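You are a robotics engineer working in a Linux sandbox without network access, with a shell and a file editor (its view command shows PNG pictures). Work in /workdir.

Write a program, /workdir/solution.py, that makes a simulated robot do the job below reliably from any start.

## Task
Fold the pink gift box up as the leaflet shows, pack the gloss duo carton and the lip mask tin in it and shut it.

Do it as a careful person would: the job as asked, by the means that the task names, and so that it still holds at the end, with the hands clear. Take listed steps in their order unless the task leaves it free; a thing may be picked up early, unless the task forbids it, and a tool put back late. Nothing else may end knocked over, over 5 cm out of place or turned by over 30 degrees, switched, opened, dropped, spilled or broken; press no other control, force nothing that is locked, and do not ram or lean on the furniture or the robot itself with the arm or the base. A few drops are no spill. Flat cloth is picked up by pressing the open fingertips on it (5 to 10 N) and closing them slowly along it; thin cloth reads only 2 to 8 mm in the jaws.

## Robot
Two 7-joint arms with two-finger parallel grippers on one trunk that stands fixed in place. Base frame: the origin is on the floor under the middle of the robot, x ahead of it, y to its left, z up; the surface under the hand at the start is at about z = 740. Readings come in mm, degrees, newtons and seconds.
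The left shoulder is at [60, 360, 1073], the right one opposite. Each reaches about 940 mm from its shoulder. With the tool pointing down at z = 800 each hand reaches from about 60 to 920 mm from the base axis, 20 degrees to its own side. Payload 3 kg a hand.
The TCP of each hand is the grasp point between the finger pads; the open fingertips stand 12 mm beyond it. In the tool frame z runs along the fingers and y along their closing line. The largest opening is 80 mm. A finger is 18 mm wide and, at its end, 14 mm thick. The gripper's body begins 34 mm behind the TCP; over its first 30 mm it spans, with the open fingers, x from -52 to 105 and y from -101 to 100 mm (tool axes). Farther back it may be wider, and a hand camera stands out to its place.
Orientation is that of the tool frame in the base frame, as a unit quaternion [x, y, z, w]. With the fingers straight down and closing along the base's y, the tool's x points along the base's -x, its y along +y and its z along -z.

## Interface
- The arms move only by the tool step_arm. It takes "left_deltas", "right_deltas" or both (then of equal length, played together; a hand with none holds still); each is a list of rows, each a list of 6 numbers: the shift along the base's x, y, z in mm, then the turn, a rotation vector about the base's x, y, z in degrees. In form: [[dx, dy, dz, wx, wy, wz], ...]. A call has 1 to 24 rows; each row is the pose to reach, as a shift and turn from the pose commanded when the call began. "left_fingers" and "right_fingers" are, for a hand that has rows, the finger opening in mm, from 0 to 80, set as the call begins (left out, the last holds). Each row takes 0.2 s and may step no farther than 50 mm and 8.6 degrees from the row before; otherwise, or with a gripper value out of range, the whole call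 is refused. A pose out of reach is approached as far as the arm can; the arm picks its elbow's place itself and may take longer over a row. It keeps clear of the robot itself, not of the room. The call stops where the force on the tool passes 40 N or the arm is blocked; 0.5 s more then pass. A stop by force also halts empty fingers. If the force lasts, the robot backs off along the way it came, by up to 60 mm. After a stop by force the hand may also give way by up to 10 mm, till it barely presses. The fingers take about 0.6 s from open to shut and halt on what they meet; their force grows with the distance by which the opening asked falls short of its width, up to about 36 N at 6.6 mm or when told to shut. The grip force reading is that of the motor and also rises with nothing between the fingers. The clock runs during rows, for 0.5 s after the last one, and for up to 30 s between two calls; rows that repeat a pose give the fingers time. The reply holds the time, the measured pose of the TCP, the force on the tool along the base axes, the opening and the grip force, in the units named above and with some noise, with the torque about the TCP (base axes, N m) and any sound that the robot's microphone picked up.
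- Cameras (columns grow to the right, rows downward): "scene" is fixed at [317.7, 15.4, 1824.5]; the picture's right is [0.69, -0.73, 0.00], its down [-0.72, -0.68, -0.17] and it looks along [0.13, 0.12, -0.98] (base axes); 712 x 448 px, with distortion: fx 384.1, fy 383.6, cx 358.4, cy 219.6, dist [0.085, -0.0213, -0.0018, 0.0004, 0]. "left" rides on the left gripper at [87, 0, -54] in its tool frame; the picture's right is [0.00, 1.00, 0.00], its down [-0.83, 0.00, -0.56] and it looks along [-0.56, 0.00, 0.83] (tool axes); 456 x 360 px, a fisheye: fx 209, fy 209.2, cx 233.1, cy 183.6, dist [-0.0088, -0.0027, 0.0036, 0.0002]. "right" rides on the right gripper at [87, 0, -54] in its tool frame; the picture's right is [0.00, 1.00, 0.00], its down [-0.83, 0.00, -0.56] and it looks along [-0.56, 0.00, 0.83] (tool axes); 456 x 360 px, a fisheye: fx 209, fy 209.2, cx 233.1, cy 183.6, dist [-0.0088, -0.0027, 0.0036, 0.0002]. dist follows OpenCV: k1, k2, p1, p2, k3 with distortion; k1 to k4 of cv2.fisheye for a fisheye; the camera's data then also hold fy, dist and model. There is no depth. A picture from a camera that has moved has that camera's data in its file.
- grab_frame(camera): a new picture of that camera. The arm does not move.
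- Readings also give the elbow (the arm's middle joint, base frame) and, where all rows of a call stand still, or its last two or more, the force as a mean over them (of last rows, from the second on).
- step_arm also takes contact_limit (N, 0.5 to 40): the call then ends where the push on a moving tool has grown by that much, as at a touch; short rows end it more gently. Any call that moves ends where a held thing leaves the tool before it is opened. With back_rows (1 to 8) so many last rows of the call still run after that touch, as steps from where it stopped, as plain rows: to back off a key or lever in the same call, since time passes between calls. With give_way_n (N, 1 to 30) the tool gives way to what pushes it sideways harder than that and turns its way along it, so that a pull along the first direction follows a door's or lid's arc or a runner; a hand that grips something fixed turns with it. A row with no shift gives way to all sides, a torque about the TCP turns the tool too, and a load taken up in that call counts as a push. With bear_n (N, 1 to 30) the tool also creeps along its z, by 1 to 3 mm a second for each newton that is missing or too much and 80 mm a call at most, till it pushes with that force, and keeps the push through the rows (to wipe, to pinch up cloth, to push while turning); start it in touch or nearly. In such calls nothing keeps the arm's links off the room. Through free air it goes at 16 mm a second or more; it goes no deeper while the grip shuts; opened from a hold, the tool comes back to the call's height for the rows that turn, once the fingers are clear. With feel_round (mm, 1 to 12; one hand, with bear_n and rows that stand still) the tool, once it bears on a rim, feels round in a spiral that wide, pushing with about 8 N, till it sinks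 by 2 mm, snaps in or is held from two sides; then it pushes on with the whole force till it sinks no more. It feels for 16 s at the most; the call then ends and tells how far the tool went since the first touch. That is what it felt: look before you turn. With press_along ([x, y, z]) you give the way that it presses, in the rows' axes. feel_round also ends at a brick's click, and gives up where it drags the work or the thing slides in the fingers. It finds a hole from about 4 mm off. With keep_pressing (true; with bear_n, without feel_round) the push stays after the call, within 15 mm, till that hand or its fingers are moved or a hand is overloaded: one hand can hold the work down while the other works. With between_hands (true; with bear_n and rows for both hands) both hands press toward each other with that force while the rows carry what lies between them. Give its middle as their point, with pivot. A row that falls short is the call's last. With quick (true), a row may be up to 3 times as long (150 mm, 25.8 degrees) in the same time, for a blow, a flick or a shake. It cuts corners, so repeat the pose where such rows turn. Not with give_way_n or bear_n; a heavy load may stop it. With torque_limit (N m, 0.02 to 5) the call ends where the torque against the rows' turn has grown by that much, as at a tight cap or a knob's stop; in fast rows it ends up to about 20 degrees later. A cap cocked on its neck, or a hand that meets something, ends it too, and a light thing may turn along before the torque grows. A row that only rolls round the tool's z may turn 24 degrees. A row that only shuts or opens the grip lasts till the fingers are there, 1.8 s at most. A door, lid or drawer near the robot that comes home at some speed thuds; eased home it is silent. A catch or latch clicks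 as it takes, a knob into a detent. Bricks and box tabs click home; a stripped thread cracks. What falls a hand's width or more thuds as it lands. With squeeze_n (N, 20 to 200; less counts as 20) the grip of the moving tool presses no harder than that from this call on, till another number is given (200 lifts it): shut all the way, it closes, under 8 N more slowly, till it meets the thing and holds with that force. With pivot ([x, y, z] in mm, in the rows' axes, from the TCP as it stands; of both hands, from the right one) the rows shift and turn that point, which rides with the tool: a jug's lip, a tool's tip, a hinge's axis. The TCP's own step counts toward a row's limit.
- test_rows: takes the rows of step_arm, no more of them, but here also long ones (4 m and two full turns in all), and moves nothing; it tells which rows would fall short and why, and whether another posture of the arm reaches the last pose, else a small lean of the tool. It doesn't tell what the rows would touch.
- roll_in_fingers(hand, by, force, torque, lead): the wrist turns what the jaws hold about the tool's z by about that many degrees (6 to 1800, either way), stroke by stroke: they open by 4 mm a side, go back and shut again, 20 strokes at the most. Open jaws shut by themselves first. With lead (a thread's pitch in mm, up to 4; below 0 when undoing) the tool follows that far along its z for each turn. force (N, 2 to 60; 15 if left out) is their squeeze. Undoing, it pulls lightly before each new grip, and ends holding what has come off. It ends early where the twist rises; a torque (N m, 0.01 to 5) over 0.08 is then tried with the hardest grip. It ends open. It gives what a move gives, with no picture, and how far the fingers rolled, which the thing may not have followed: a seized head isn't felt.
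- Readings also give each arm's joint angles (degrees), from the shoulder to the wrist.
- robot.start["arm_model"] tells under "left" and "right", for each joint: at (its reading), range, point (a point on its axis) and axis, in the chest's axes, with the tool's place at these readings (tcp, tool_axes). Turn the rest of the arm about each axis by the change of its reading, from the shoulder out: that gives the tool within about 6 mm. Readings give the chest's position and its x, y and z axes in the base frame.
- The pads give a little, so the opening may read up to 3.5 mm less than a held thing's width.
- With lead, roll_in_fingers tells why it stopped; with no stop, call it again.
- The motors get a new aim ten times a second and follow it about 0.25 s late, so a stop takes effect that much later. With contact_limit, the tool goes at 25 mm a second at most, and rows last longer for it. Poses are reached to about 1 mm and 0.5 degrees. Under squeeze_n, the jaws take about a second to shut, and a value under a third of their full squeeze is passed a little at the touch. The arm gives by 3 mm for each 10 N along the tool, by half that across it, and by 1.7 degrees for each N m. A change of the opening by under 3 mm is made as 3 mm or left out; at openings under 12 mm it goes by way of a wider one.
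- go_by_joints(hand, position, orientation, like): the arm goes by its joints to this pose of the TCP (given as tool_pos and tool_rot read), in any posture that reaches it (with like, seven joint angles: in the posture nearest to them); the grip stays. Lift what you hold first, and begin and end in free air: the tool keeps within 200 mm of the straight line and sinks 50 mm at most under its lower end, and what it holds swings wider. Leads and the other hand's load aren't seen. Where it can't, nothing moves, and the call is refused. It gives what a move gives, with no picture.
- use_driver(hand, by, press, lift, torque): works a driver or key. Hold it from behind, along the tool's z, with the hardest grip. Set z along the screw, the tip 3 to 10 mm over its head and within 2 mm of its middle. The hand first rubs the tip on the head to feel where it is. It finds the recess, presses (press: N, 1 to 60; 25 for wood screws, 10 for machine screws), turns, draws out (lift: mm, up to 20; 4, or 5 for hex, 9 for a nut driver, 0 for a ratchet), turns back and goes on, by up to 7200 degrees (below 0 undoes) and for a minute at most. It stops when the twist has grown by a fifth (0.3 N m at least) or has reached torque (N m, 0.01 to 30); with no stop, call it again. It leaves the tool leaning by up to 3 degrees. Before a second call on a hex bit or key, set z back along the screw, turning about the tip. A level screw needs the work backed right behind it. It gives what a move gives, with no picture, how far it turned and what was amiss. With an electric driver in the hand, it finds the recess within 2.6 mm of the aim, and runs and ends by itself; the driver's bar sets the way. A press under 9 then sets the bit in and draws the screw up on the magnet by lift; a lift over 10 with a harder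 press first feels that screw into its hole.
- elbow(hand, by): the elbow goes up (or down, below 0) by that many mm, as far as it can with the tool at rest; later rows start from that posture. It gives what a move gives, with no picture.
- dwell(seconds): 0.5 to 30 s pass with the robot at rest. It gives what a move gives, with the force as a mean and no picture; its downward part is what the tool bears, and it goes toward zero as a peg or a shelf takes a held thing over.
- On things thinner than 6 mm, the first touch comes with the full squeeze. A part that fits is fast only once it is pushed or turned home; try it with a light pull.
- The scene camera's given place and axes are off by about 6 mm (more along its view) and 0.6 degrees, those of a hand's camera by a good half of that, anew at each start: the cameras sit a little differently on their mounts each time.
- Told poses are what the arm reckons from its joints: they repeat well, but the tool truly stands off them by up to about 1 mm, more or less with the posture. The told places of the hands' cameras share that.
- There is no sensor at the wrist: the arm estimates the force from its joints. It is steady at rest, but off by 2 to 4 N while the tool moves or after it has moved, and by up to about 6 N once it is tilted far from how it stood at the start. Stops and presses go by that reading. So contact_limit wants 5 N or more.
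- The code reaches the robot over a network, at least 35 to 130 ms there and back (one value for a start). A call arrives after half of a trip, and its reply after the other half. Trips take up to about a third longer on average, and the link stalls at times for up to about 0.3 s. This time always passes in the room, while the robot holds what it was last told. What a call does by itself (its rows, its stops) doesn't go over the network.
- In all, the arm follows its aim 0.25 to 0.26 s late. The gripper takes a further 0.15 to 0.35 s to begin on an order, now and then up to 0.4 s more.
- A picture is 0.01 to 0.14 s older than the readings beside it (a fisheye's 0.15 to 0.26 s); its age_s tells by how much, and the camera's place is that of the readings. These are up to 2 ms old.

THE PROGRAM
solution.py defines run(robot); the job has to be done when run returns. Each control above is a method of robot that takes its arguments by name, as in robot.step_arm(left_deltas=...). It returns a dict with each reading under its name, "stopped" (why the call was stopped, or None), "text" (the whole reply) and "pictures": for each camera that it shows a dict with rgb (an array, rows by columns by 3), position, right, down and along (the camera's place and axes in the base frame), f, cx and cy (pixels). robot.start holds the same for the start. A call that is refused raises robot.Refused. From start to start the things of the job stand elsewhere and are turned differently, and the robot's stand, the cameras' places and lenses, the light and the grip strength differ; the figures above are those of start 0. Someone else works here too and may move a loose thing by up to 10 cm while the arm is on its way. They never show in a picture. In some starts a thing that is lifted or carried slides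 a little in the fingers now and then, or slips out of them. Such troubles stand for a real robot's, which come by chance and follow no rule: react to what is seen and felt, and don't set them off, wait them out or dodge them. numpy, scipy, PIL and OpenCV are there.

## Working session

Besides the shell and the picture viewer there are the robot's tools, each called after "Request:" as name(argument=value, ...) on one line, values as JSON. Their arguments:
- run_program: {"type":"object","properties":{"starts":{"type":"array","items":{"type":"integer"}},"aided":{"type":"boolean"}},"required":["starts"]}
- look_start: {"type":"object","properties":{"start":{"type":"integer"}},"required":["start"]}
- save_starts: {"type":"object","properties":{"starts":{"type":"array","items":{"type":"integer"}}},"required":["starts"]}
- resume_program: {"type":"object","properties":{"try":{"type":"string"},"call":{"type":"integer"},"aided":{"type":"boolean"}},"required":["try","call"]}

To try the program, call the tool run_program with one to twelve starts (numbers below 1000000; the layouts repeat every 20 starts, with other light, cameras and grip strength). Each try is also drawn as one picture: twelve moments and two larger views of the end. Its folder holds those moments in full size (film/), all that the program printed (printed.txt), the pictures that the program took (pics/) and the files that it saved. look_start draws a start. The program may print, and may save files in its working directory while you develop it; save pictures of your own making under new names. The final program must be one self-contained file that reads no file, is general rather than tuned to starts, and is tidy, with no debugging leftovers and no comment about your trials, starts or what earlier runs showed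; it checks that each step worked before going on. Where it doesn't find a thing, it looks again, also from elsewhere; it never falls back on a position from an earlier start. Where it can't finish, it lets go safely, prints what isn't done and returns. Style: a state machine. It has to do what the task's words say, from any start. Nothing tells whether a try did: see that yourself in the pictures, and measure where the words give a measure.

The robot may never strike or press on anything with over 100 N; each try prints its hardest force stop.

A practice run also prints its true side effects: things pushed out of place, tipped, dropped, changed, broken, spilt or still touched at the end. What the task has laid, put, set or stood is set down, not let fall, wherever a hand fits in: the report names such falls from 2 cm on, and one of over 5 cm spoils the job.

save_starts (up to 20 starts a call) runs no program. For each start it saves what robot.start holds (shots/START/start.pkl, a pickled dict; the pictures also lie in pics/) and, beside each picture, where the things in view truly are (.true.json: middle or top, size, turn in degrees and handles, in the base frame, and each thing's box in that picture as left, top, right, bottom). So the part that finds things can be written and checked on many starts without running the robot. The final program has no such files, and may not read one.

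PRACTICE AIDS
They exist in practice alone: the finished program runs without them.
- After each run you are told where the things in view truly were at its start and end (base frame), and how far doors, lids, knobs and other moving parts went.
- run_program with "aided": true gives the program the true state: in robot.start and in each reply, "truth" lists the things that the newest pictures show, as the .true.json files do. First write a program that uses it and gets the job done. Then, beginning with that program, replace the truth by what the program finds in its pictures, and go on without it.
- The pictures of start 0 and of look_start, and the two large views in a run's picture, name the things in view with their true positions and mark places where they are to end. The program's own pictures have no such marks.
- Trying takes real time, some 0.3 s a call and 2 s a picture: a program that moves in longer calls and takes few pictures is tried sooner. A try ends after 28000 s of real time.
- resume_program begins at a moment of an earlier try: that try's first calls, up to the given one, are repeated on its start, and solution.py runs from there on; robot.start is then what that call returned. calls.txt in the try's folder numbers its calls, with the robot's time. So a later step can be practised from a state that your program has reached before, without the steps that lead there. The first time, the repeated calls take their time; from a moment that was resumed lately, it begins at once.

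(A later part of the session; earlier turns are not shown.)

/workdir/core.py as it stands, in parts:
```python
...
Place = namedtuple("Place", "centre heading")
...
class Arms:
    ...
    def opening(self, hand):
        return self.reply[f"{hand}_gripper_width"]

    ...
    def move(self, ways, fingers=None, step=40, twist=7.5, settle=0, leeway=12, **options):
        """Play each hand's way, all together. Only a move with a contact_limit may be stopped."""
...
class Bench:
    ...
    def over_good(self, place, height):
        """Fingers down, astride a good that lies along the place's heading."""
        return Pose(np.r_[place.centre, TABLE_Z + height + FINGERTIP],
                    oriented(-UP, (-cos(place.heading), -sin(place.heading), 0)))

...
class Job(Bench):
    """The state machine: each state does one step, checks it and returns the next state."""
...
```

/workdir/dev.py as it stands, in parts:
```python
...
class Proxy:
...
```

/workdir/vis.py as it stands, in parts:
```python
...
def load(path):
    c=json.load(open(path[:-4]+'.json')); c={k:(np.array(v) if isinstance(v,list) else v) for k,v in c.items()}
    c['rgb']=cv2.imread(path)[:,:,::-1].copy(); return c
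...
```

```bash
cd /workdir && cat src/d_find.py; cat dev.py exp.py mk.sh build.sh dbg.py; cat solution.py | head -60
```

```text
# ---------------------------------------------------------------- finding things on the table

CELL = 5.0
TABLE = grid(np.arange(0, 1100, CELL), np.arange(-850, 950, CELL), [TABLE_Z])[:, :, 0]
GOOD_HEIGHT = 19.0
CARTON_LENGTH, CARTON_WIDTH, TIN_WIDTH = 115.0, 48.0, 52.0

Place = namedtuple("Place", "centre heading")


def search(box, views, headings):
    """Put the box where, of all places and these headings, its shadow best covers the pink."""
    evidence = [np.float32((view.at(view.pink, TABLE) - 0.5) * view.sees(TABLE)) for view in views]
    evidence = [cv2.copyMakeBorder(image, *[70] * 4, cv2.BORDER_CONSTANT) for image in evidence]
    patch = (box.origin + grid(*[CELL * np.arange(-70, 71)] * 2, [0])).reshape(-1, 3)
    best = -np.inf, box.pose
    for heading in headings:
        frames = Box(*box.pose[:2], heading, box.folds).frames()
        shadows = [np.float32(first_hit(frames, view.eye, patch) < 1).reshape(141, 141) for view in views]
        score = sum(cv2.matchTemplate(image, shadow, cv2.TM_CCORR) for image, shadow in zip(evidence, shadows))
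        if score.max() > best[0]:
            best = score.max(), np.r_[TABLE[np.unravel_index(score.argmax(), score.shape)][:2], heading]
    box.pose = best[1]


def find_box(box, views):
    """Find the box anywhere in view. Returns the share of its outline that is borne out."""
    search(box, views, range(0, 360, 10))
    search(box, views, box.pose[2] + np.arange(-8, 9, 2))
    return refine(box, views, reaches=(10, 6, 4, 2.5, 2.5))


def lines_across(starts, most_slant):
    """Points along straight lines over the table, by slant, by x at y = 0, and by y."""
    slants = np.tan(np.radians(np.arange(-most_slant, most_slant + 0.1, 1.0)))
    slant, start, y = np.moveaxis(grid(slants, starts, np.arange(-350, 450, 10.0)), -1, 0)
    return np.stack([start + slant * y, y, np.full_like(y, TABLE_Z)], -1)


def find_table_edge(views):
    """Points along the table's near edge, where the dark floor ends; None if it does not show."""
    lines, steps, counts = lines_across(np.arange(170, 560, 2.0), 12), 0, 1
    for view in views:
        light, seen = np.exp(view.at(view.light, lines)), view.in_frame(view.project(lines))
        step = np.minimum((light[:, 4:] - light[:, :-4]) / np.percentile(light, 80), 0.5)
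        steps, counts = steps + (step * seen[:, 2:-2]).sum(-1), counts + seen[:, 2:-2].sum(-1)
    score = steps / counts
    return lines[:, 2:-2][np.unravel_index(score.argmax(), score.shape)] if score.max() > 0.12 else None


def find_leaflet_foot(views, nearest):
    """Points along the dark line on which the leaflet stands; None if it does not show."""
    lines, darks, counts = lines_across(np.arange(nearest, nearest + 300, 4.0), 22), 0, 1e-9
    for view in views:
        dark = cv2.morphologyEx(view.light, cv2.MORPH_BLACKHAT, np.ones((7, 7))) * (view.pink < 0.5)
        seen = view.sees(lines)
        darks, counts = darks + np.minimum(view.at(dark, lines), 0.12) * seen, counts + seen
    marked = darks / counts > 0.05
    score = (darks / counts * marked).sum(-1)
    best = np.unravel_index(score.argmax(), score.shape)
    return lines[best][marked[best]] if marked[best].sum() > 20 else None


def find_carton(view):
    """The blue patch of the carton's size that shows both at its foot's and at its top's height."""
    coarse = (view.at(view.blue, TABLE + [0, 0, GOOD_HEIGHT / 2]) > 0.6) & view.sees(TABLE)
    density = cv2.blur(np.float32(coarse), (13, 13))
    patch = TABLE[np.unravel_index(density.argmax(), density.shape)] + grid(*[np.arange(-125, 126.0)] * 2, [0])[:, :, 0]
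    blue = np.minimum(*(view.at(view.blue, patch + [0, 0, z]) for z in (1, GOOD_HEIGHT))) > 0.55
    blue = cv2.morphologyEx(np.uint8(blue & view.sees(patch)), cv2.MORPH_CLOSE, np.ones((9, 9)))
    count, labels, stats, _ = cv2.connectedComponentsWithStats(blue)
    if count < 2:
        return None
    spots = patch[labels == 1 + stats[1:, cv2.CC_STAT_AREA].argmax(), :2]
    centre, (a, b), angle = cv2.minAreaRect(np.float32(spots))
    if abs(max(a, b) - CARTON_LENGTH) > 14 or abs(min(a, b) - CARTON_WIDTH) > 12:
        return None
    return Place(np.array(centre), wrap(angle if a > b else angle + 90, 180))


def find_tin(view):
    """The pale disc of the tin's size, darker all round, with pink print in its middle."""
    rays = np.array([(cos(a), sin(a), 0) for a in range(0, 360, 15)])
    centres = TABLE[view.sees(TABLE)] + [0, 0, GOOD_HEIGHT]
    middle, inner, outer = (view.project(centres[:, None] + radius * rays) for radius in (7, 19, TIN_WIDTH / 2 + 4))
    step = np.clip(view.read(view.light, inner) - view.read(view.light, outer), -0.2, 0.4)
    red = view.read(view.red, inner)
    tint = np.hypot(red, view.read(view.blue, inner)).mean(1)
    printed = view.read(view.red, middle).mean(1) - red.mean(1)
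    score = (step.mean(1) - 0.7 * step.std(1) - np.maximum(tint - 0.1, 0)) * np.clip(printed / 0.04, 0, 1)
    if score.max() < 0.11:
        return None
    centre = centres[score.argmax()]
    radii = np.arange(TIN_WIDTH / 2 - 8, TIN_WIDTH / 2 + 8, 0.5)
    for _ in range(3):
        light = view.at(view.light, centre + radii[:, None, None] * rays)
        rim = radii[2:-2][(light[:-4] - light[4:]).argmax(0)]
        kept = abs(rim - np.median(rim)) < 5
        centre[:2] += np.linalg.lstsq(np.c_[rays[kept, :2], np.ones(kept.sum())], rim[kept], rcond=None)[0][:2]
    return Place(centre[:2], None)
"""development wrapper: logs truth beside the estimates, stores views and states"""
import pickle, numpy as np, time, traceback
import core as C
np.set_printoptions(precision=1, suppress=True, linewidth=200)
SHORT={'front':'F','top':'T','inner':'I','back':'B','lid':'L','flap':'P','side':'s','front ear':'fe','back ear':'be','wing':'w'}
def short(c): return SHORT[c] if isinstance(c,str) else SHORT[c[0]]+('n' if c[1]<0 else 'f')
RANGE=np.array([[-164.0, 164.0], [-99.0, 99.0], [-164.0, 164.0], [6.0, 174.0], [-164.0, 164.0], [-33.0, 179.0], [-209.0, 119.0]])
class Proxy:
    def __init__(s,robot,n0=0):
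        s.r=robot; s.n=n0; s.start=robot.start; s.Refused=robot.Refused; s.truth={}; s.note(robot.start); s.loud=False; s.last=robot.start; s.joints=[]
    def note(s,r):
        for t in r.get('truth') or []: s.truth[t['name']]=t
    def __getattr__(s,name):
        f=getattr(s.r,name)
        def g(**k):
            r=f(**k); s.n+=1; s.note(r)
            if name!='grab_frame':
                for h in C.HANDS:
                    q=np.array(r[h+'_joint angles']); q0=np.array(s.last[h+'_joint angles']); rg=RANGE; m=np.minimum(q-rg[:,0],rg[:,1]-q)
                    d=np.linalg.norm(np.subtract(r[h+'_tool_pos'],s.last[h+'_tool_pos'])); de=np.linalg.norm(np.subtract(r[h+'_elbow'],s.last[h+'_elbow']))
                    if (m.min()<5 and d>20) or de>d+120: print(f'   j{s.n} {h[0]}',q.round(0).astype(int),f'm{m.min():.0f} elbow {de:.0f} tool {d:.0f}')
                    s.joints.append((s.n,h,q,r[h+'_tool_pos'],r[h+'_elbow']))
                s.last=r
            ex=[l for l in r['text'].split('\n') if not l.startswith(('clock','left_','right_','chest','left joints allow','right joints allow','stops so far'))]
            if ex and name!='grab_frame': print('   #',s.n,[l[:150] for l in ex])
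            if s.loud and name!='grab_frame': s.job.status()
            return r
        return g
def true_box(T):
    b=T['pink gift box']; box=C.Box(*b['centre'][:2],C.wrap(b['yaw']+270))
    far='left' if box.axes[1,1]>0 else 'right'; near='right' if far=='left' else 'left'
    for c in C.CREASES:
        if isinstance(c,str): n={'front':'front wall','top':'wall top','inner':'inner wall','back':'back wall','lid':'lid','flap':'lid flap'}[c]
        else: n=(far if c[1]>0 else near)+' '+{'wing':'lid wing'}.get(c[0],c[0])
        box.folds[c]=T.get('pink gift box '+n,{}).get('now',0.0)
    return box
class Dev(C.Job):
    watch=(); cheat=False; stop=None; log=None; loud=()
    def status(s):
        o=f'     {s.arms.robot.n}'
        r=s.arms.robot.last
        for h,t in ((s.front,'F'),(s.rear,'L')):
            p=np.array(r[h+'_tool_pos'])+C.Rotation.from_quat(r[h+'_tool_rot']).apply([0,0,12])
            o+=f" {t} {s.box.local(p).round(0)} {(np.array(r[h+'_force'])@s.box.axes).round(0)} w{r[h+'_gripper_width']:.0f} g{r[h+'_grasp_force']:.0f}"
        if s.watch:
            P=s.arms.robot; P.grab_frame(camera=s.front); tb=true_box(P.truth); o+=' '+' '.join(f'{short(c)}={tb.folds[c]:.0f}' for c in s.watch)+f" {s.box.local(tb.origin)[:2].round(0)} t{P.truth['pink gift box']['tilt']}"
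        print(o)
    def track(s,views,creases=(),*a,**k):
        P=s.arms.robot; aided='truth' in P.start; before=s.box.copy()
        if aided and len(views)>1 and creases: P.grab_frame(camera='scene')
        rec=dict(n=P.n,state=s.now,before=(before.pose,before.folds),creases=list(creases),mounts=dict(s.mounts),views=[(v.hand,v.picture,{h:(*s.arms.pose(h),s.arms.opening(h)) for h in C.HANDS}) for v in views])
        rec['views']=[(h,p,{a:(b[0],b[1].as_quat(),b[2]) for a,b in st.items()}) for h,p,st in rec['views']]
        s.log.append(rec)
        if aided:
            tb=true_box(P.truth); rec['truth']=(tb.pose,tb.folds)
            if s.cheat:
                s.box.folds=dict(tb.folds)
                if np.linalg.norm(tb.pose[:2]-s.box.pose[:2])>6 or abs(C.wrap(tb.pose[2]-s.box.pose[2]))>2: s.box.pose=tb.pose.copy()
                q=C.refine(s.box,views); ends=[(0,81,0),(0,-280,0)]
                e=s.box.pose-tb.pose; e[2]=C.wrap(e[2])
                if creases or abs(e).max()>2 or q<0.6: print(f'  {P.n} q={q:.2f} err{e}',tb.pose,' '.join(f'{short(c)}={tb.folds[c]:.0f}' for c in C.CREASES if abs(tb.folds[c])>1.5 and (c in creases or abs(tb.folds[c]-before.folds[c])>3)))
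                if abs(e).max()>3: s.box.pose=tb.pose.copy()
                return np.linalg.norm(s.box.world(ends)-before.world(ends),axis=1).max()
        t=time.process_time(); moved=super().track(views,creases,*a,**k)
        if aided:
            e=s.box.pose-tb.pose; e[2]=C.wrap(e[2])
            if creases or abs(e).max()>2: print(f'  {P.n} err{e} moved {moved:.0f}',' '.join(f'{short(c)}={s.box.folds[c]:.0f}/{tb.folds[c]:.0f}' for c in C.CREASES if c in creases or abs(tb.folds[c]-s.box.folds[c])>6))
        elif creases or moved>4: print(f'  {P.n} moved {moved:.0f}',' '.join(f'{short(c)}={s.box.folds[c]:.0f}' for c in creases))
        return moved
    def enter(s,state):
        P=s.arms.robot; s.now=state.__name__; P.loud=s.now in s.loud
        if s.now==s.stop: raise SystemExit
        print(f"[{P.n}] t={s.arms.reply['clock']:.0f} {s.now}",s.box.pose)
        d={k:v for k,v in s.__dict__.items() if k not in('arms','log','stop','cheat','loud','saved','watch')}
        s.saved[P.n]=pickle.dumps((d,{h:(a[0],a[1].as_quat()) for h,a in s.arms.aims.items()},P.truth,s.arms.clicks))
        return super().enter(state)
def run(robot,cheat=False,stop=None,resume=None,loud=(),cls=Dev,state=None,watch=()):
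    P=Proxy(robot,resume[1] if resume else 0); job=cls(P); P.job=job
    job.cheat,job.stop,job.loud,job.log,job.saved=cheat,stop,loud,[],{}
    first=None; job.watch=watch
    if resume:
        d,aims,P.truth,job.arms.clicks=pickle.loads(pickle.load(open(f'/workdir/runs/{resume[0]}/states.pkl','rb'))[resume[1]])
        job.__dict__.update(d); job.arms.aims={h:C.Pose(p,C.Rotation.from_quat(q)) for h,(p,q) in aims.items()}
        first=getattr(job,state or job.now); job.visits[job.now]-=1
    try: job.run(first)
    except SystemExit: pass
    except Exception as e: print(P.n,repr(e)[:200],[(f.name,f.lineno) for f in traceback.extract_tb(e.__traceback__)][-4:]); job.status()
    finally:
        pickle.dump(job.saved,open('states.pkl','wb')); pickle.dump(job.log,open('looks.pkl','wb')); pickle.dump(P.joints,open('joints.pkl','wb'))
import sys,pickle,numpy as np
sys.path.insert(0,'/workdir')
import dev, core as C
def setup(robot,src,at,watch=()):
    """a job at an arbitrary call of an earlier try, with the knowledge saved at state entry `at`"""
    P=dev.Proxy(robot); job=dev.Dev(P); P.job=job
    d,aims,P.truth,job.arms.clicks=pickle.loads(pickle.load(open(f'/workdir/runs/{src}/states.pkl','rb'))[at])
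    job.__dict__.update(d); job.log=[]; job.saved={}; job.watch=watch; job.cheat=True; P.note(robot.start)
    P.grab_frame(camera=job.front); tb=dev.true_box(P.truth); job.box=tb; P.loud=True
    return job,job.arms
#!/bin/bash
# usage: mk.sh "args for dev.run"
cd /workdir; ./build.sh; python3 -c "import core" || exit 1
cat > solution.py <<F
import sys
sys.path.insert(0,'/workdir')
import dev
def run(robot):
    dev.run(robot,$1)
F
#!/bin/bash
cd /workdir; cat src/[a-z]_*.py > core.py
import pickle,numpy as np,cv2,math
import core as C
np.set_printoptions(precision=2,suppress=True,linewidth=200)
def mkview(d,hand,mount=None):
    o='left' if hand=='right' else 'right'
    return C.View(hand,d,{hand:(*d['tool'],d['w']),o:(*d['other'],d['wo'])},np.zeros(6) if mount is None else mount)
def overlay(box,view,s=2):
    im=cv2.resize(view.picture['rgb'][:,:,::-1],None,fx=s,fy=s,interpolation=cv2.INTER_CUBIC)
    for e in C.visible_edges(box.frames(),view,C.PANELS):
        for p,o in zip(e.pixels,e.open_behind):
            cv2.circle(im,tuple(int(round(x*16)) for x in (p+0.5)*s-0.5),16,(0,255,0) if o else (0,255,255),-1,cv2.LINE_AA,4)
    return im[::-1,::-1].copy()
def tile(ims,cols):
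    h=max(i.shape[0] for i in ims); w=max(i.shape[1] for i in ims)
    ims=[cv2.copyMakeBorder(i,0,h-i.shape[0],0,w-i.shape[1],cv2.BORDER_CONSTANT) for i in ims]
    while len(ims)%cols: ims.append(np.zeros_like(ims[0]))
    cv2.imwrite('/workdir/tmp/m.png',np.vstack([np.hstack(ims[j:j+cols]) for j in range(0,len(ims),cols)]))
import sys
sys.path.insert(0,'/workdir')
from exp import *
def run(robot):
    J,A=setup(robot,'056_start15',190,('front','top','inner')); F=J.front
    A.move({F:[A.aims[F]]},{F:0},settle=8)
    A.wait(2)
    A.move({F:[J.in_line((0,77,10))]},step=2,settle=1)
    A.move({F:[J.in_line((0,77,14))]},step=2,settle=1)
    A.move({F:[J.in_line((0,77,8))]},step=2,settle=1)
    A.move({F:[J.in_line((0,77,4))]},step=2,settle=1)
    A.set_fingers(F,40)
```

```bash
cd /workdir && ls runs | tail -20; cat runs/056_start15/printed.txt | tail -40; cat runs/057_start15/printed.txt | tail -30; tail -30 runs/056_start15/calls.txt | cut -c1-200
```

```text
040_start0
041_start0
042_start0
043_start0
044_start0
045_start0
046_start0
047_start0
048_start113
049_start101
049_start107
049_start116
050_start8
051_start8
052_start8
053_start15
054_start15
055_start15
056_start15
057_start15
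[190] t=316 lock_front [439.2  36.7  93.8]
     191 F [ 31. 185. 152.] [ 1.  0. -2.] w80 L [   0. -115.   83.] [ 1. -0.  1.] w60 F=44 T=65 I=3 [-0. -2.] t0
     194 F [ 30. 187. 152.] [ 1.  2. -1.] w80 L [   0. -116.   14.] [3. 3. 3.] w60 F=44 T=65 I=3 [ 0. -0.] t0
     196 F [ 30. 187. 152.] [ 0.  1. -1.] w80 L [   0. -116.    9.] [ 1.  2. 11.] w60 F=44 T=65 I=3 [ 0. -0.] t0
     198 F [ 30. 187. 152.] [ 0.  1. -1.] w80 L [   0. -116.    9.] [-1.  2. 22.] w60 F=44 T=65 I=3 [ 0. -0.] t0
     200 F [ 30. 187. 152.] [ 0.  1. -1.] w80 L [   0. -116.    9.] [-1.  2. 25.] w60 F=44 T=65 I=3 [ 0. -0.] t0
     203 F [  0. 150.  47.] [-2.  1. -1.] w50 L [   0. -116.    9.] [-1.  2. 26.] w60 F=44 T=65 I=3 [-0. -1.] t0
     205 F [-1. 63. 48.] [-2.  7.  0.] w51 L [   0. -116.    9.] [-1.  2. 25.] w60 F=87 T=71 I=4 [-0. -1.] t0
     207 F [-0. 67. 47.] [-1.  3.  0.] w42 L [   0. -116.    9.] [-1.  2. 25.] w60 F=87 T=74 I=5 [-0. -1.] t1
     209 F [ 0. 62. 22.] [-1. -1.  4.] w42 L [   0. -116.    9.] [-0.  2. 25.] w60 F=90 T=98 I=29 [-0. -1.] t0
     211 F [-1. 70. 21.] [-1. -7. -0.] w43 L [   0. -116.    9.] [-1.  2. 26.] w60 F=90 T=99 I=37 [-0. -1.] t0
     213 F [-1. 70. 21.] [-2. -7.  0.] w27 L [   0. -116.    9.] [-0.  2. 25.] w60 F=89 T=98 I=47 [-0. -1.] t0
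   # 215 ['stopped in row 4 (left hand): the held thing left the tool; the commanded pose is now the measured one']
     215 F [-0. 70. 18.] [-1. -1.  1.] w27 L [   0. -117.    9.] [3. 2. 4.] w60 F=89 T=98 I=51 [-0.  0.] t0
   # 217 ['stopped in row 3 (left hand): the held thing left the tool; the commanded pose is now the measured one']
     217 F [ 0. 70. 12.] [-0. -0. -0.] w27 L [   0. -117.    9.] [3. 3. 2.] w60 F=89 T=98 I=55 [-0.  0.] t0
     219 F [ 1. 71.  8.] [ 0. -1.  2.] w27 L [   0. -117.    9.] [3. 2. 2.] w60 F=89 T=98 I=58 [-0.  1.] t0
     221 F [ 0. 77.  7.] [-2. -1.  1.] w27 L [   0. -117.    9.] [3. 3. 2.] w60 F=89 T=98 I=59 [-1.  7.] t0
     223 F [ 0. 77.  7.] [-1.  1.  2.] w24 L [   0. -117.    9.] [3. 3. 2.] w60 F=89 T=95 I=64 [-1.  6.] t0
w 24.5 0
     225 F [ 0. 77.  6.] [-0. -1. -0.] w41 L [   0. -117.    9.] [3. 3. 2.] w60 F=88 T=94 I=42 [-1. 12.] t0
     227 F [ 31. 185. 152.] [-0.  1. -2.] w80 L [  31. -254.  152.] [1. 3. 2.] w80 F=51 T=76 I=34 [-1. 10.] t0
  231 q=0.88 err[-0.2  1.6 -0.4] [438.  46.  94.] F=51 T=76 I=34 sn=90 fen=85 sf=84 fef=85
clicks 0
     2 F [ 1. 70.  7.] [-2. -1.  2.] w25 g20 L [   0. -124.    9.] [3. 3. 2.] w60 g0 F=89 T=96 I=63 [-0. -2.] t0
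     4 F [ 1. 70.  7.] [-2. -1.  2.] w24 g20 L [   0. -124.    9.] [3. 2. 2.] w60 g0 F=89 T=94 I=65 [-0. -2.] t0
     6 F [ 0. 77. 10.] [-1. -0.  1.] w20 g19 L [   0. -124.    9.] [3. 2. 2.] w60 g0 F=88 T=83 I=82 [-2.  4.] t1
     8 F [ 0. 77. 13.] [-1. -1. -3.] w18 g16 L [   0. -124.    9.] [3. 2. 2.] w60 g0 F=89 T=80 I=87 [-2.  3.] t2
     10 F [ 1. 77.  9.] [-1.  1.  2.] w18 g16 L [   0. -124.    9.] [3. 2. 2.] w60 g0 F=89 T=80 I=88 [-1.  2.] t1
     12 F [ 0. 77.  7.] [-2.  0. 10.] w18 g16 L [   0. -124.    9.] [3. 2. 2.] w60 g0 F=89 T=79 I=88 [-1.  2.] t0
     14 F [ 0. 76.  8.] [-2. -1. -2.] w40 g0 L [   0. -124.    9.] [2. 2. 2.] w60 g0 F=89 T=74 I=97 [-1.  1.] t0
202 323.3 s grab_frame
203 327.2 s step_arm
204 327.3 s grab_frame
205 331.9 s step_arm
206 332.0 s grab_frame
207 333.4 s step_arm
208 333.6 s grab_frame
209 337.8 s step_arm
210 337.9 s grab_frame
211 339.4 s step_arm
212 339.5 s grab_frame
213 341.7 s step_arm
214 341.8 s grab_frame
215 343.4 s step_arm
216 343.5 s grab_frame
217 345.0 s step_arm
218 345.1 s grab_frame
219 346.5 s step_arm
220 346.6 s grab_frame
221 347.7 s step_arm
222 347.8 s grab_frame
223 350.6 s step_arm
224 350.7 s grab_frame
225 352.9 s step_arm
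226 353.1 s grab_frame
227 357.3 s step_arm
228 357.4 s grab_frame
229 357.5 s grab_frame
230 357.7 s grab_frame
231 357.8 s grab_frame
```

```bash
cd /workdir && ls runs/057_start15 runs/030_start0; grep -l "click" runs/*/printed.txt; cat lib.py | head -150
```

```text
runs/030_start0:
calls.txt
film
film.png
pics
printed.txt
solution.py

runs/057_start15:
calls.txt
film
film.png
pics
printed.txt
solution.py
runs/031_start0/printed.txt
runs/055_start15/printed.txt
runs/056_start15/printed.txt
import numpy as np, math, pickle
from scipy.spatial.transform import Rotation as Rot, Slerp
np.set_printoptions(precision=1, suppress=True, linewidth=200)
def unit(v):
    v=np.asarray(v,float); return v/np.linalg.norm(v)
def frame(z,x):
    z=unit(z); x=np.asarray(x,float); x=unit(x-z*(x@z)); return Rot.from_matrix(np.c_[x,np.cross(z,x),z])
def rv(axis,deg): return Rot.from_rotvec(unit(axis)*math.radians(deg))
DOWN=frame([0,0,-1],[-1,0,0])
class Arms:
    def __init__(s,robot):
        s.r=robot; s.last=robot.start; s.cmd={}; s.sync()
        s.truth={}; s.n=0
        s.note(robot.start)
    def note(s,r):
        for t in r.get('truth',[]) or []:
            s.truth[t['name']]=t
    def pose(s,h):
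        return np.array(s.last[h+'_tool_pos'],float),Rot.from_quat(s.last[h+'_tool_rot'])
    def sync(s,hs=('left','right')):
        for h in hs: s.cmd[h]=s.pose(h)
    def rows(s,start,way,step,turn):
        out=[];p0,r0=start
        for p1,r1 in way:
            p1=np.asarray(p1,float)
            d=(r1*r0.inv()).as_rotvec()
            n=max(1,math.ceil(np.linalg.norm(p1-p0)/step),math.ceil(np.degrees(np.linalg.norm(d))/turn))
            for i in range(1,n+1): out.append((p0+(p1-p0)*i/n,Rot.from_rotvec(d*i/n)*r0))
            p0,r0=p1,r1
        return out
    def move(s,left=None,right=None,step=40,turn=7.5,lf=None,rf=None,hold=0,**kw):
        ways={h:(w if isinstance(w,list) else [w]) for h,w in (('left',left),('right',right)) if w is not None}
        if lf is not None and 'left' not in ways: ways['left']=[s.cmd['left']]
        if rf is not None and 'right' not in ways: ways['right']=[s.cmd['right']]
        rows={h:s.rows(s.cmd[h],w,step,turn) for h,w in ways.items()}
        n=max(len(r) for r in rows.values())+hold
        for r in rows.values(): r+= [r[-1]]*(n-len(r))
        for k in range(0,n,24):
            a=dict(kw)
            for h,r in rows.items():
                p0,r0=s.cmd[h]
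                a[h+'_deltas']=[[float(x) for x in np.r_[p-p0,np.degrees((q*r0.inv()).as_rotvec())]] for p,q in r[k:k+24]]
            if k==0:
                if lf is not None: a['left_fingers']=lf
                if rf is not None: a['right_fingers']=rf
            s.last=s.r.step_arm(**a); s.note(s.last); s.n+=1
            ex=[l for l in s.last['text'].split('\n') if not l.startswith(('clock','left_','right_','chest','left joints allow','right joints allow','stops so far'))]
            if ex: print('  #',s.n,ex)
            if s.last['stopped']:
                print('STOP',s.last['stopped']); s.sync(rows.keys()); break
            for h,r in rows.items(): s.cmd[h]=r[min(k+24,n)-1]
            if 'bear_n' in kw: s.sync(rows.keys())
            for h in rows:
                if h+' hand out of reach' in s.last['text']: print('SHORT',h,s.pose(h)[0]-s.cmd[h][0]); s.sync([h])
        return s.last
    def show(s,tag=''):
        o=f"[{s.n}] {tag} t={s.last['clock']}"
        for h in ('left','right'):
            p,r=s.pose(h)
            o+=f" | {h[0]} p{p} e{p-s.cmd[h][0]} r{np.degrees((r*s.cmd[h][1].inv()).magnitude()):.1f} F{np.array(s.last[h+'_force'])} w{s.last[h+'_gripper_width']}"
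        print(o)
    def grab(s,c):
        r=s.r.grab_frame(camera=c); s.note(r); s.n+=1; return r['pictures'][c]
    def angles(s):
        print('   ',{n.replace('pink gift box ',''):t['now'] for n,t in s.truth.items() if 'now' in t and abs(t['now'])>0.5}, s.truth['pink gift box']['centre'], s.truth['pink gift box']['yaw'], s.truth['pink gift box']['tilt'])
def cam_pose(pos,along,camdown):
    """tool pose that puts the hand camera at pos looking along"""
    a=unit(along); d=np.asarray(camdown,float); d=unit(d-a*(d@a)); r=np.cross(d,a)
    ta=unit([-0.5624,0,0.8268]); tr=np.array([0,1.,0]); td=np.cross(ta,tr)
    R=Rot.from_matrix(np.c_[r,d,a]@np.c_[tr,td,ta].T)
    return np.asarray(pos,float)-R.apply([87,0,-54]),R

class Box:
    def __init__(s,A):
        t=A.truth['pink gift box']; s.c=np.array(t['centre'][:2]+[740.]); s.R=rv([0,0,1],t['yaw']+180)
    def p(s,u,v,z): return s.c+s.R.apply([u,v,z])
    def tip(s,uvz,z=(0,0,-1),x=(-1,0,0),at=(0,0,12)):
        R=s.R*frame(z,x); return s.p(*uvz)-R.apply(at),R
def sind(a): return math.sin(math.radians(a))
def cosd(a): return math.cos(math.radians(a))

class Frame:
    """box frame: u away from the robot, v toward the front wall"""
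    def __init__(s,A):
        t=A.truth['pink gift box']; s.c=np.array(t['centre'][:2]+[740.])
        a=math.radians(t['yaw']+180); v=np.array([-math.sin(a),math.cos(a),0]); s.m=1 if v[1]>0 else -1
        s.M=np.c_[np.array([v[1],-v[0],0])*s.m,v,[0,0,1]]
        s.F,s.L=('left','right') if s.m>0 else ('right','left')
    def p(s,*uvz): return s.c+s.M@np.array(uvz,float)
    def loc(s,p): return s.M.T@(p-s.c)
    def tool(s,uvz,z,x,ax=0,ay=0,side=(1,0,0),az=12):
        z=unit(z); x=np.asarray(x,float); x=unit(x-z*(x@z)); y=np.cross(z,x); y*=np.sign(y@np.asarray(side,float))
        return s.p(*(np.array(uvz,float)-ax*x-ay*y-az*z)),frame(s.M@z,s.M@x)
    def std(s,h,uvz,lean=35,roll=0,ax=-9,ay=0):
        """hand leaning to its own end of the blank, camera on top; roll>0 leans it toward +u; ay along +u"""
        e=1 if h==s.F else -1; R=rv([0,1,0],roll)
        return s.tool(uvz,R.apply([0,-e*sind(lean),-cosd(lean)]),R.apply([0,-e*cosd(lean),sind(lean)]),ax,ay)
    def home(s,uvz,lean=0,ax=0,ay=0,pitch=0):
        """closing along v, camera toward the robot; lean>0 leans it toward +v; ay along +v"""
        R=rv([1,0,0],-lean)*rv([0,1,0],pitch)
        return s.tool(uvz,R.apply([0,0,-1]),R.apply([-1,0,0]),ax,ay,(0,1,0))
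class Job:
    def __init__(s,robot):
        s.r=robot; s.A=Arms(robot); s.B=Frame(s.A); s.F,s.L=s.B.F,s.B.L
    def loc(s): s.B=Frame(s.A); return s.B
    def mv(s,ways,fingers={},**k):
        return s.A.move(lf=fingers.get('left'),rf=fingers.get('right'),**ways,**k)
    def force(s,h): return s.B.M.T@np.array(s.A.last[h+'_force'])
    def tip(s,h):
        p,r=s.A.pose(h); return s.B.loc(p+r.apply([0,0,12]))
    def rep(s,t,*names):
        T=s.A.truth; b=T['pink gift box']
        an={n.replace('pink gift box ',''):x['now'] for n,x in T.items() if 'now' in x and (abs(x['now'])>1.5 and not names or any(k in n for k in names))}
        short=lambda n:''.join(w[0] for w in n.split()[:-1])+n.split()[-1]
        print(s.A.n,t,' '.join(f'{short(n)}={v:.0f}' for n,v in sorted(an.items())),'| F',s.tip(s.F),s.force(s.F),'L',s.tip(s.L),s.force(s.L),b['centre'],b['yaw'],b['tilt'])
    def hold(s,h,u,v,n=18,lean=42,w=60,z0=3.3):
        B=s.B
        s.mv({h:B.std(h,(u,v,70),lean)},{h:w}); s.mv({h:B.std(h,(u,v,z0+4),lean)})
        f0=s.force(h)[2]; z=z0-n/6
        for i in range(5):
            s.mv({h:B.std(h,(u,v,z),lean)},step=3,hold=1); f=s.force(h)[2]-f0
            if f>n-2.5: break
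            z-=max(0.7,(n-f)/5)
    def up(s,h,dz=80,dv=0):
        p,r=s.A.cmd[h]; s.mv({h:[(p+[0,0,10],r),(p+[0,0,dz]+s.B.M[:,1]*dv,r)]})
    def squeeze(s,v,hinge,length):
        B=s.B; F,L=s.F,s.L; edge=hinge+length
        def both(W,**k):
            s.mv({h:[B.std(h,(e*u,v+e*dv,z),35,e*roll,ay=e*40) for u,z,roll,dv in W] for h,e in ((F,1),(L,-1))},**k)
        both([(edge+13,100,3,60)],fingers={F:80,L:80})
        both([(edge+9,8,3,10)]); both([(edge+5,-1,3,10)],step=2,hold=1)
        both([(edge-7,-1.5,3,10)],step=1.5,hold=1); s.rep('push')
        both([(edge-9,4,-2,10)],step=1.5); 
        both([(hinge-11+length*cosd(a),length*sind(a),-2,10) for a in range(10,45,5)],step=5,hold=1); s.rep('arc')
        both([(edge+4,length*sind(40),0,10),(edge+10,70,0,40)],step=10); s.rep('off')
    def fold_side(s,h,e,v,hinge,length,top=146,w=60):
        B=s.B; P=lambda u,z,roll=12:B.std(h,(e*u,v,z),35,e*roll,ay=e*w/2)
        s.mv({h:[P(hinge+length+10,75)]},{h:w}); s.mv({h:P(hinge+length+8,5)})
        W=[]
        for a in range(20,91,10):
            z=min(max(5,length*sind(a)-10),length-11)
            W.append(P(hinge+length*cosd(a)-(length*sind(a)-z)*np.tan(np.radians(min(12,90-a)))-2+4*sind(a),z))
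        s.mv({h:W},step=5,hold=1); s.rep('90')
        r=length-11
        W=[P(hinge+r*cosd(a)+2*sind(a),r*sind(a)+2-2*cosd(a)) for a in np.linspace(100,top,6)]
        s.mv({h:W},step=8); s.dwell(4); s.rep('top')
        s.mv({h:W[::-1]+[P(hinge+10,r),P(hinge+22,r),P(hinge+22,75)]},step=8); s.rep('off')
    def fold_ear(s,h,e,end,r=38,top=165):
        B=s.B
        def P(a,z=30,off=16):
```

```bash
cd /workdir && ls runs/057_start15/film; python3 - <<'E'
import pickle
d=pickle.load(open('shots/0/start.pkl','rb'))
print(d.keys()); print(d['text'][:1500])
E
cat shots/0/pics/*scene*.true.json | head -120 | tr -d '\n ' | cut -c1-3500
```

```text
00_316s.png
01_316s.png
02_333s.png
03_333s.png
04_333s.png
05_333s.png
06_354s.png
07_354s.png
08_354s.png
09_354s.png
10_363s.png
11_363s.png
dict_keys(['stopped', 'text', 'clock', 'left_tool_pos', 'left_tool_rot', 'left_force', 'left_moment', 'left_gripper_width', 'left_grasp_force', 'left_joint angles', 'left_elbow', 'right_tool_pos', 'right_tool_rot', 'right_force', 'right_moment', 'right_gripper_width', 'right_grasp_force', 'right_joint angles', 'right_elbow', 'chest position', 'chest axes', 'pictures', 'arm_model'])
clock: 0.0
left_tool_pos: [584.2, 381.0, 1069.1]
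left_tool_rot: [0.0, 1.0, 0.0, 0.0]
left_force: [0.0, 0.0, 0.0]
left_moment: [0.0, 0.0, 0.0]
left_gripper_width: 80.1
left_grasp_force: 0.2
left_joint angles: [-2.1, -3.7, -0.1, 123.2, 0.0, 60.5, -2.2]
left_elbow: [121.9, 363.0, 1394.2]
right_tool_pos: [668.8, -205.3, 1031.3]
right_tool_rot: [-0.001, 1.0, 0.0, 0.001]
right_force: [0.0, 0.0, 0.0]
right_moment: [0.0, 0.0, 0.0]
right_gripper_width: 80.1
right_grasp_force: 0.1
right_joint angles: [10.1, 15.7, 4.6, 103.7, -1.5, 60.6, 15.1]
right_elbow: [221.0, -325.2, 1355.0]
chest position: [0.1, 0.1, 1073.1]
chest axes: [[1.0, 0.0004, 0.0], [-0.0004, 1.0, 0.0], [0.0, 0.0, 1.0]]
{"time_s":0.0,"things":[{"name":"pinkgiftbox","centre":[541.0,72.0,741.0],"size":[183.0,163.0,3.0],"yaw":180.0,"tilt":0,"foot_top_z":[740.0,743.0],"box":[355,170,442,256]},{"name":"glossduocarton","centre":[520.0,392.0,749.0],"size":[115.0,48.0,19.0],"yaw":59.0,"tilt":0,"foot_top_z":[740.0,759.0],"box":[299,122,325,165]},{"name":"pinkgiftboxinside","top":[541.0,70.0,743.0],"size":[156.0,126.0],"yaw":180.0},{"name":"lipmasktin","centre":[532.0,-317.0,749.0],"size":[52.0,52.0,19.0],"yaw":-88.0,"tilt":0,"foot_top_z":[740.0,759.0],"box":[493,302,515,322]},{"name":"pinkgiftboxleftlidwing","centre":[645.0,-135.0,741.0],"handles":[[657.0,-145.0,741.0]],"moves":"turns","axis":[0.0,-1.0,0.0],"pivot":[628.0,-132.0,741.0],"now":0.0,"shut_open":[90.0,0.0],"box":[454,220,497,256]},{"name":"pinkgiftboxlidflap","centre":[541.0,-226.0,741.0],"handles":[[541.0,-237.0,741.0]],"moves":"turns","axis":[-1.0,0.0,0.0],"pivot":[541.0,-208.0,741.0],"now":0.0,"shut_open":[90.0,0.0],"box":[455,259,502,310]},{"name":"pinkgiftboxlid","centre":[541.0,-132.0,741.0],"moves":"turns","axis":[-1.0,0.0,0.0],"pivot":[541.0,-55.0,741.0],"now":0.0,"shut_open":[90.0,0.0],"box":[411,220,495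,305]},{"name":"pinkgiftboxleftbackear","centre":[655.0,-32.0,741.0],"handles":[[646.0,-51.0,741.0]],"moves":"turns","axis":[-1.0,0.0,0.0],"pivot":[656.0,-7.0,741.0],"now":0.0,"shut_open":[90.0,0.0],"box":[441,197,463,220]},{"name":"pinkgiftboxbackwall","centre":[541.0,-33.0,741.0],"moves":"turns","axis":[-1.0,0.0,0.0],"pivot":[541.0,-10.0,741.0],"now":-0.0,"shut_open":[90.0,0.0],"box":[398,209,454,267]},{"name":"pinkgiftboxinnerwall","centre":[541.0,227.0,741.0],"handles":[[541.0,241.0,741.0]],"moves":"turns","axis":[1.0,0.0,0.0],"pivot":[541.0,205.0,741.0],"now":0.0,"shut_open":[90.0,0.0],"box":[333,151,385,204]},{"name":"pinkgiftboxwalltop","centre":[541.0,202.0,741.0],"moves":"turns","axis":[1.0,0.0,0.0],"pivot":[541.0,198.0,741.0],"now":-0.0,"shut_open":[90.0,0.0],"box":[343,160,387,204]},{"name":"pinkgiftboxrightlidwing","centre":[437.0,-134.0,741.0],"handles":[[425.0,-144.0,741.0]],"moves":"turns","axis":[0.0,1.0,0.0],"pivot":[454.0,-132.0,741.0],"now":0.0,"shut_open":[90.0,0.0],"box":[411,267,451,309]},{"name":"pinkgiftboxfrontwall","centre":[541.0,176.0,741.0],"moves":"turns","axis":[1.0,0.0,0.0],"pivot":[541.0,153.0,741.0],"now":-0.0,"shut_open":[90.0,0.0],"box":[344,160,399,216]},{"name":"pinkgiftboxleftfrontear","centre":[655.0,178.0,741.0],"handles":[[646.0,201.0,741.0]],"moves":"turns","axis":[1.0,0.0,0.0],"pivot":[656.0,150.0,741.0],"now":-0.0,"shut_open":[90.0,0.0],"box":[386,150,410,171]},{"name":"pinkgiftboxleftside","centre":[655.0,72.0,741.0],"moves":"turns","axis":[0.0,-1.0,0.0],"pivot":[632.0,72.0,741.0],"now":0.0,"shut_open":[90.0,0.0],"box":[399,161,451,208]},{"name":"pinkgiftboxrightbackear","centre":[427.0,-32.0,741.0],"handles":[[431.0,-51.0,741.0]],"moves":"turns","axis":[-1.0,0.0,0.0],"pivot":[426.0,-6.0,741.0],"now":0.0,"shut_open":[90.0,0.0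],"box":[387,256,410,277]}]}
```

```bash
cd /workdir && cat runs/031_start0/solution.py; cat runs/031_start0/printed.txt; for r in 029 030 032 033; do echo == $r; cat runs/${r}_start0/solution.py | tail -25; done
```

```text
import sys, os
sys.path.insert(0,'/workdir')
from lib import *
def run(robot):
    J=Job(robot); F,L=J.F,J.L
    J.A.grab('scene'); J.A.grab(F); B=J.loc()
    N=('wall','front ear',' side')
    def rep(t): J.rep(f'{t} w={J.A.last[F+"_gripper_width"]} g={J.A.last[F+"_grasp_force"]}',*N)
    C=lambda v,z:B.home((0,v,z))
    J.mv({F:C(72,20)},step=3); rep('shift')
    J.mv({},{F:26},hold=5); rep('w26')
    for z in (15,10,6):
        J.mv({F:C(71,z)},step=2,hold=1); rep(f'z{z}')
    J.mv({F:C(77,6)},step=3); rep('shift')
    J.mv({},{F:0},hold=8); rep('shut')
    J.dwell(2); rep('dwell'); J.A.grab(F)
    J.mv({},{F:40},hold=4); J.up(F); rep('end'); J.A.grab(F); J.A.grab(L)
3 shift w=42.9 g=2.0 bwall=-0 fwall=91 iwall=36 lfear=93 lside=92 rfear=93 rside=92 wtop=99 | F [-0.9 68.  18.8] [ 1.5 -4.8  2. ] L [   0.3 -115.7    8.8] [-1.7 -4.2 26.2] [554.0, 76.0, 741.0] -178.0 0
4 w26 w=26.6 g=2.6 bwall=-0 fwall=90 iwall=48 lfear=91 lside=92 rfear=91 rside=92 wtop=99 | F [-1.3 69.5 18.7] [-1.4 -2.2  4.5] L [   0.3 -115.7    8.8] [-0.1 -3.2 24.6] [554.0, 76.0, 741.0] -178.0 0
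5 z15 w=26.8 g=2.7 bwall=-0 fwall=91 iwall=51 lfear=90 lside=92 rfear=90 rside=92 wtop=99 | F [-0.6 69.4 15. ] [0.9 0.7 7.5] L [   0.3 -115.7    8.8] [-0.2 -3.4 24.7] [554.0, 76.0, 741.0] -178.0 0
6 z10 w=26.6 g=2.8 bwall=-0 fwall=90 iwall=55 lfear=90 lside=92 rfear=90 rside=92 wtop=99 | F [-0.6 69.6  9.7] [0.8 0.1 5.9] L [   0.3 -115.6    8.8] [-0.1 -3.3 24.6] [554.0, 76.0, 741.0] -178.0 0
7 z6 w=27.3 g=4.7 bwall=-0 fwall=90 iwall=56 lfear=90 lside=92 rfear=90 rside=92 wtop=99 | F [-0.1 69.3  7.2] [-1.2  1.  10.5] L [   0.3 -115.6    8.8] [ 0.1 -3.2 24.4] [554.0, 76.0, 741.0] -178.0 0
8 shift w=27.5 g=4.8 bwall=-0 fwall=90 iwall=57 lfear=90 lside=92 rfear=90 rside=92 wtop=98 | F [-0.4 70.3  7. ] [  1.  -11.3   7.7] L [   0.2 -115.5    8.6] [-0.1 -2.2 23.6] [554.0, 77.0, 741.0] -178.0 0
9 shut w=9.0 g=35.4 bwall=-0 fwall=90 iwall=109 lfear=90 lside=88 rfear=90 rside=88 wtop=71 | F [-0.  78.4  8.1] [-2.   7.8 14.1] L [   0.4 -115.8    8.6] [ 0.2 -2.3 23.7] [554.0, 76.0, 741.0] -178.0 0
10 dwell w=9.0 g=36.1 bwall=-0 fwall=90 iwall=108 lfear=90 lside=88 rfear=90 rside=88 wtop=72 | F [ 0.1 78.4  8.1] [-2.7  8.  12.5] L [   0.4 -115.9    8.6] [ 0.  -2.5 24. ] [554.0, 76.0, 741.0] -178.0 0
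  # 12 ['heard: click, click']
13 end w=40.0 g=0.1 bwall=-0 fwall=89 iwall=98 lfear=90 lside=89 rfear=90 rside=89 wtop=81 | F [-0.4 75.2 83.8] [ 0.7  0.4 -0.2] L [   0.4 -115.8    8.6] [-0.6 -2.4 24.6] [554.0, 76.0, 741.0] -178.0 0
== 029
    J=Job(robot); F,L=J.F,J.L
    N=('wall','front ear',' side')
    J.squeeze(0,91,46); J.A.grab('scene'); J.loc()
    J.mv({L:J.B.std(L,(0,-80,100))})
    J.hold(F,0,114); J.rep('hold')
    J.fold_side(L,-1,10,91,46,top=157); J.fold_side(L,1,10,91,46,top=157)
    J.A.grab('scene'); J.loc()
    J.fold_ear(L,1,-1,top=155); J.fold_ear(L,-1,-1,top=155)
    J.mv({L:J.B.std(L,(0,-122,90))}); J.up(F); J.A.grab('scene'); J.loc(); J.rep('sides')
    J.hold(L,0,-122,n=24); J.rep('hold')
    J.fold_ear(F,-1,1,top=155); J.nudge(F,-1,50); J.fold_ear(F,1,1,top=155); J.nudge(F,1,50)
    J.A.grab('scene'); J.A.grab(F); J.rep('ears')
    B=J.loc()
    J.mv({F:B.home((0,200,100),10)})
    J.lift_end(F,1,0,130,48,14,top=55)
    J.fold_end(F,1,0,129,50,top=150,names=N)
    J.A.grab('scene'); J.loc()
    J.carry(N); J.A.grab(F)
    B=J.loc()
    w=50
    P=lambda v,z,lean=35:B.home((0,v,z),lean,ay=w/2)
    J.mv({F:[P(175,90),P(170,32)]},{F:w},step=20)
    for v in (125,110,98,90,84):
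        J.mv({F:P(v,32)},step=5,hold=1); J.rep(f'v{v}',*N)
    J.A.grab(F)
== 030
import sys, os
sys.path.insert(0,'/workdir')
from lib import *
def run(robot):
    J=Job(robot); F,L=J.F,J.L
    J.A.grab('scene'); J.A.grab(F); B=J.loc()
    N=('wall','front ear',' side')
    w=50
    P=lambda v,z,lean=35:B.home((0,v,z),lean,ay=w/2)
    J.mv({F:P(82,33)},step=4,hold=1); J.rep('v82',*N)
    w=42
    J.mv({F:P(83,34)},{F:w},hold=3); J.rep('w42',*N)
    for z,lean in ((34,25),(34,17),(34,10),(34,3),(30,0),(25,0),(20,0)):
        J.mv({F:P(83,z,lean)},step=4,turn=4,hold=1); J.rep(f'z{z} l{lean}',*N)
        if J.A.last['stopped']: return
    J.A.grab(F)
    for w in (34,28,22,16,10,4):
        J.mv({F:P(84,20,0)},{F:w},hold=4); J.rep(f'w{w} {J.A.last[F+"_gripper_width"]}',*N)
    J.A.grab(F)
    J.mv({},{F:40},hold=4); J.up(F); J.rep('end'); J.A.grab(F); J.A.grab(L)
== 032
import sys, os
sys.path.insert(0,'/workdir')
from lib import *
def run(robot):
    J=Job(robot); F,L=J.F,J.L
    J.up(L); J.A.grab('scene'); B=J.loc()
    _rep=J.rep
    J.rep=lambda t,*n:_rep(t,'lid','back wall')
    J.mv({F:B.std(F,(100,-60,130)),L:B.std(L,(-100,-240,110))})
    J.A.grab(F); J.A.grab(L)
    J.squeeze(-210,87,35); J.A.grab('scene'); B=J.loc()
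    J.mv({L:J.B.std(L,(-60,-290,100))})
    J.hold(F,0,-150,lean=33); J.rep('hold')
    J.fold_side(L,-1,-240,87,35,top=130); J.fold_side(L,1,-240,87,35,top=130)
    J.mv({L:J.B.std(L,(0,-300,100))}); J.up(F); J.A.grab('scene'); B=J.loc(); J.rep('wings')
    J.mv({F:B.home((0,78,100)),L:B.home((0,-330,100),-5)},{F:40})
    J.mv({F:B.home((0,78,28))},step=15); J.mv({},{F:0},hold=5); J.rep('pinch')
    J.lift_end(L,-1,0,-280*-1,36,24,top=55)
    J.A.grab('scene'); J.A.grab(L)
== 033
import sys, os
sys.path.insert(0,'/workdir')
from lib import *
def run(robot):
    J=Job(robot); F,L=J.F,J.L
    J.A.grab('scene'); B=J.loc()
    _rep=J.rep
    J.rep=lambda t,*n:_rep(t,'lid','back wall')
    J.lift_end(L,-1,0,280,36,20,top=55)
    J.fold_end(L,-1,0,280,36,top=175)
    J.A.grab(L); J.up(L); J.A.grab('scene'); J.A.grab(L)
```

View /workdir/runs/057_start15/film.png

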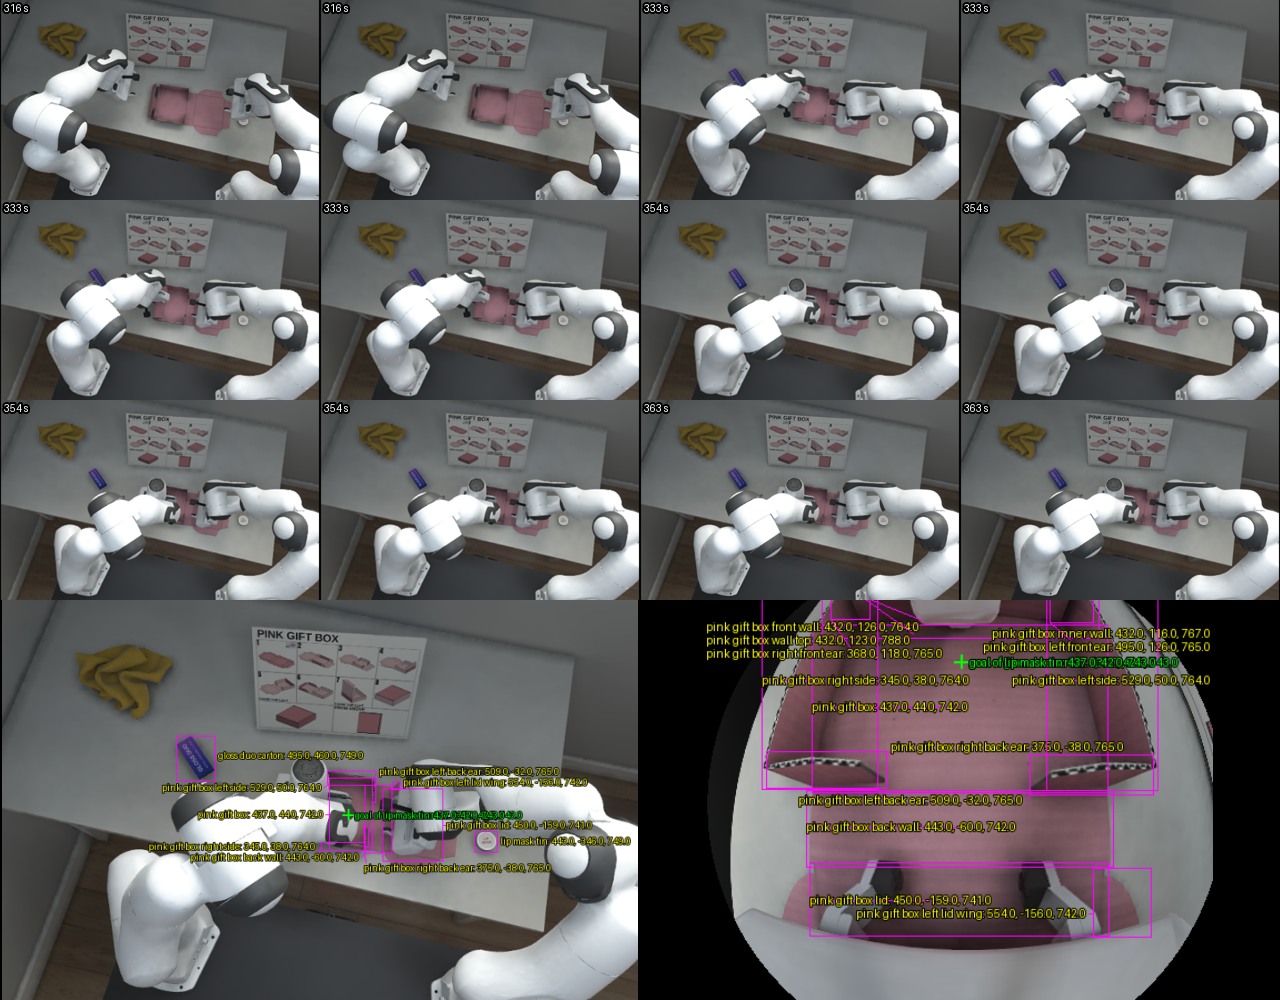

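```bash
cd /workdir && ./build.sh && cat > solution.py <<'E'
import sys
sys.path.insert(0,'/workdir')
import dev, core as C, numpy as np
def run(robot):
    P=dev.Proxy(robot); J=C.Job(P); A=J.arms
    t=P.truth['lip mask tin']; pl=C.Place(np.array(t['centre'][:2]),0); h='right' if t['centre'][1]<0 else 'left'
    A.move({h:[J.over_good(pl,75),J.over_good(pl,6)]},{h:80})
    def g(tag,w,**k):
        A.move({h:[A.aims[h]]},{h:w},settle=8,**k); print(tag,A.opening(h),A.reply[h+'_grasp_force'],end=' | ')
    g('plain',0); g('open',60)
    g('s200',0,squeeze_n=200); g('open',60)
    g('s25',0,squeeze_n=25); g('open',60,squeeze_n=200)
    g('after',0); g('open',60)
    print()
E
```

```text
(no output)
```

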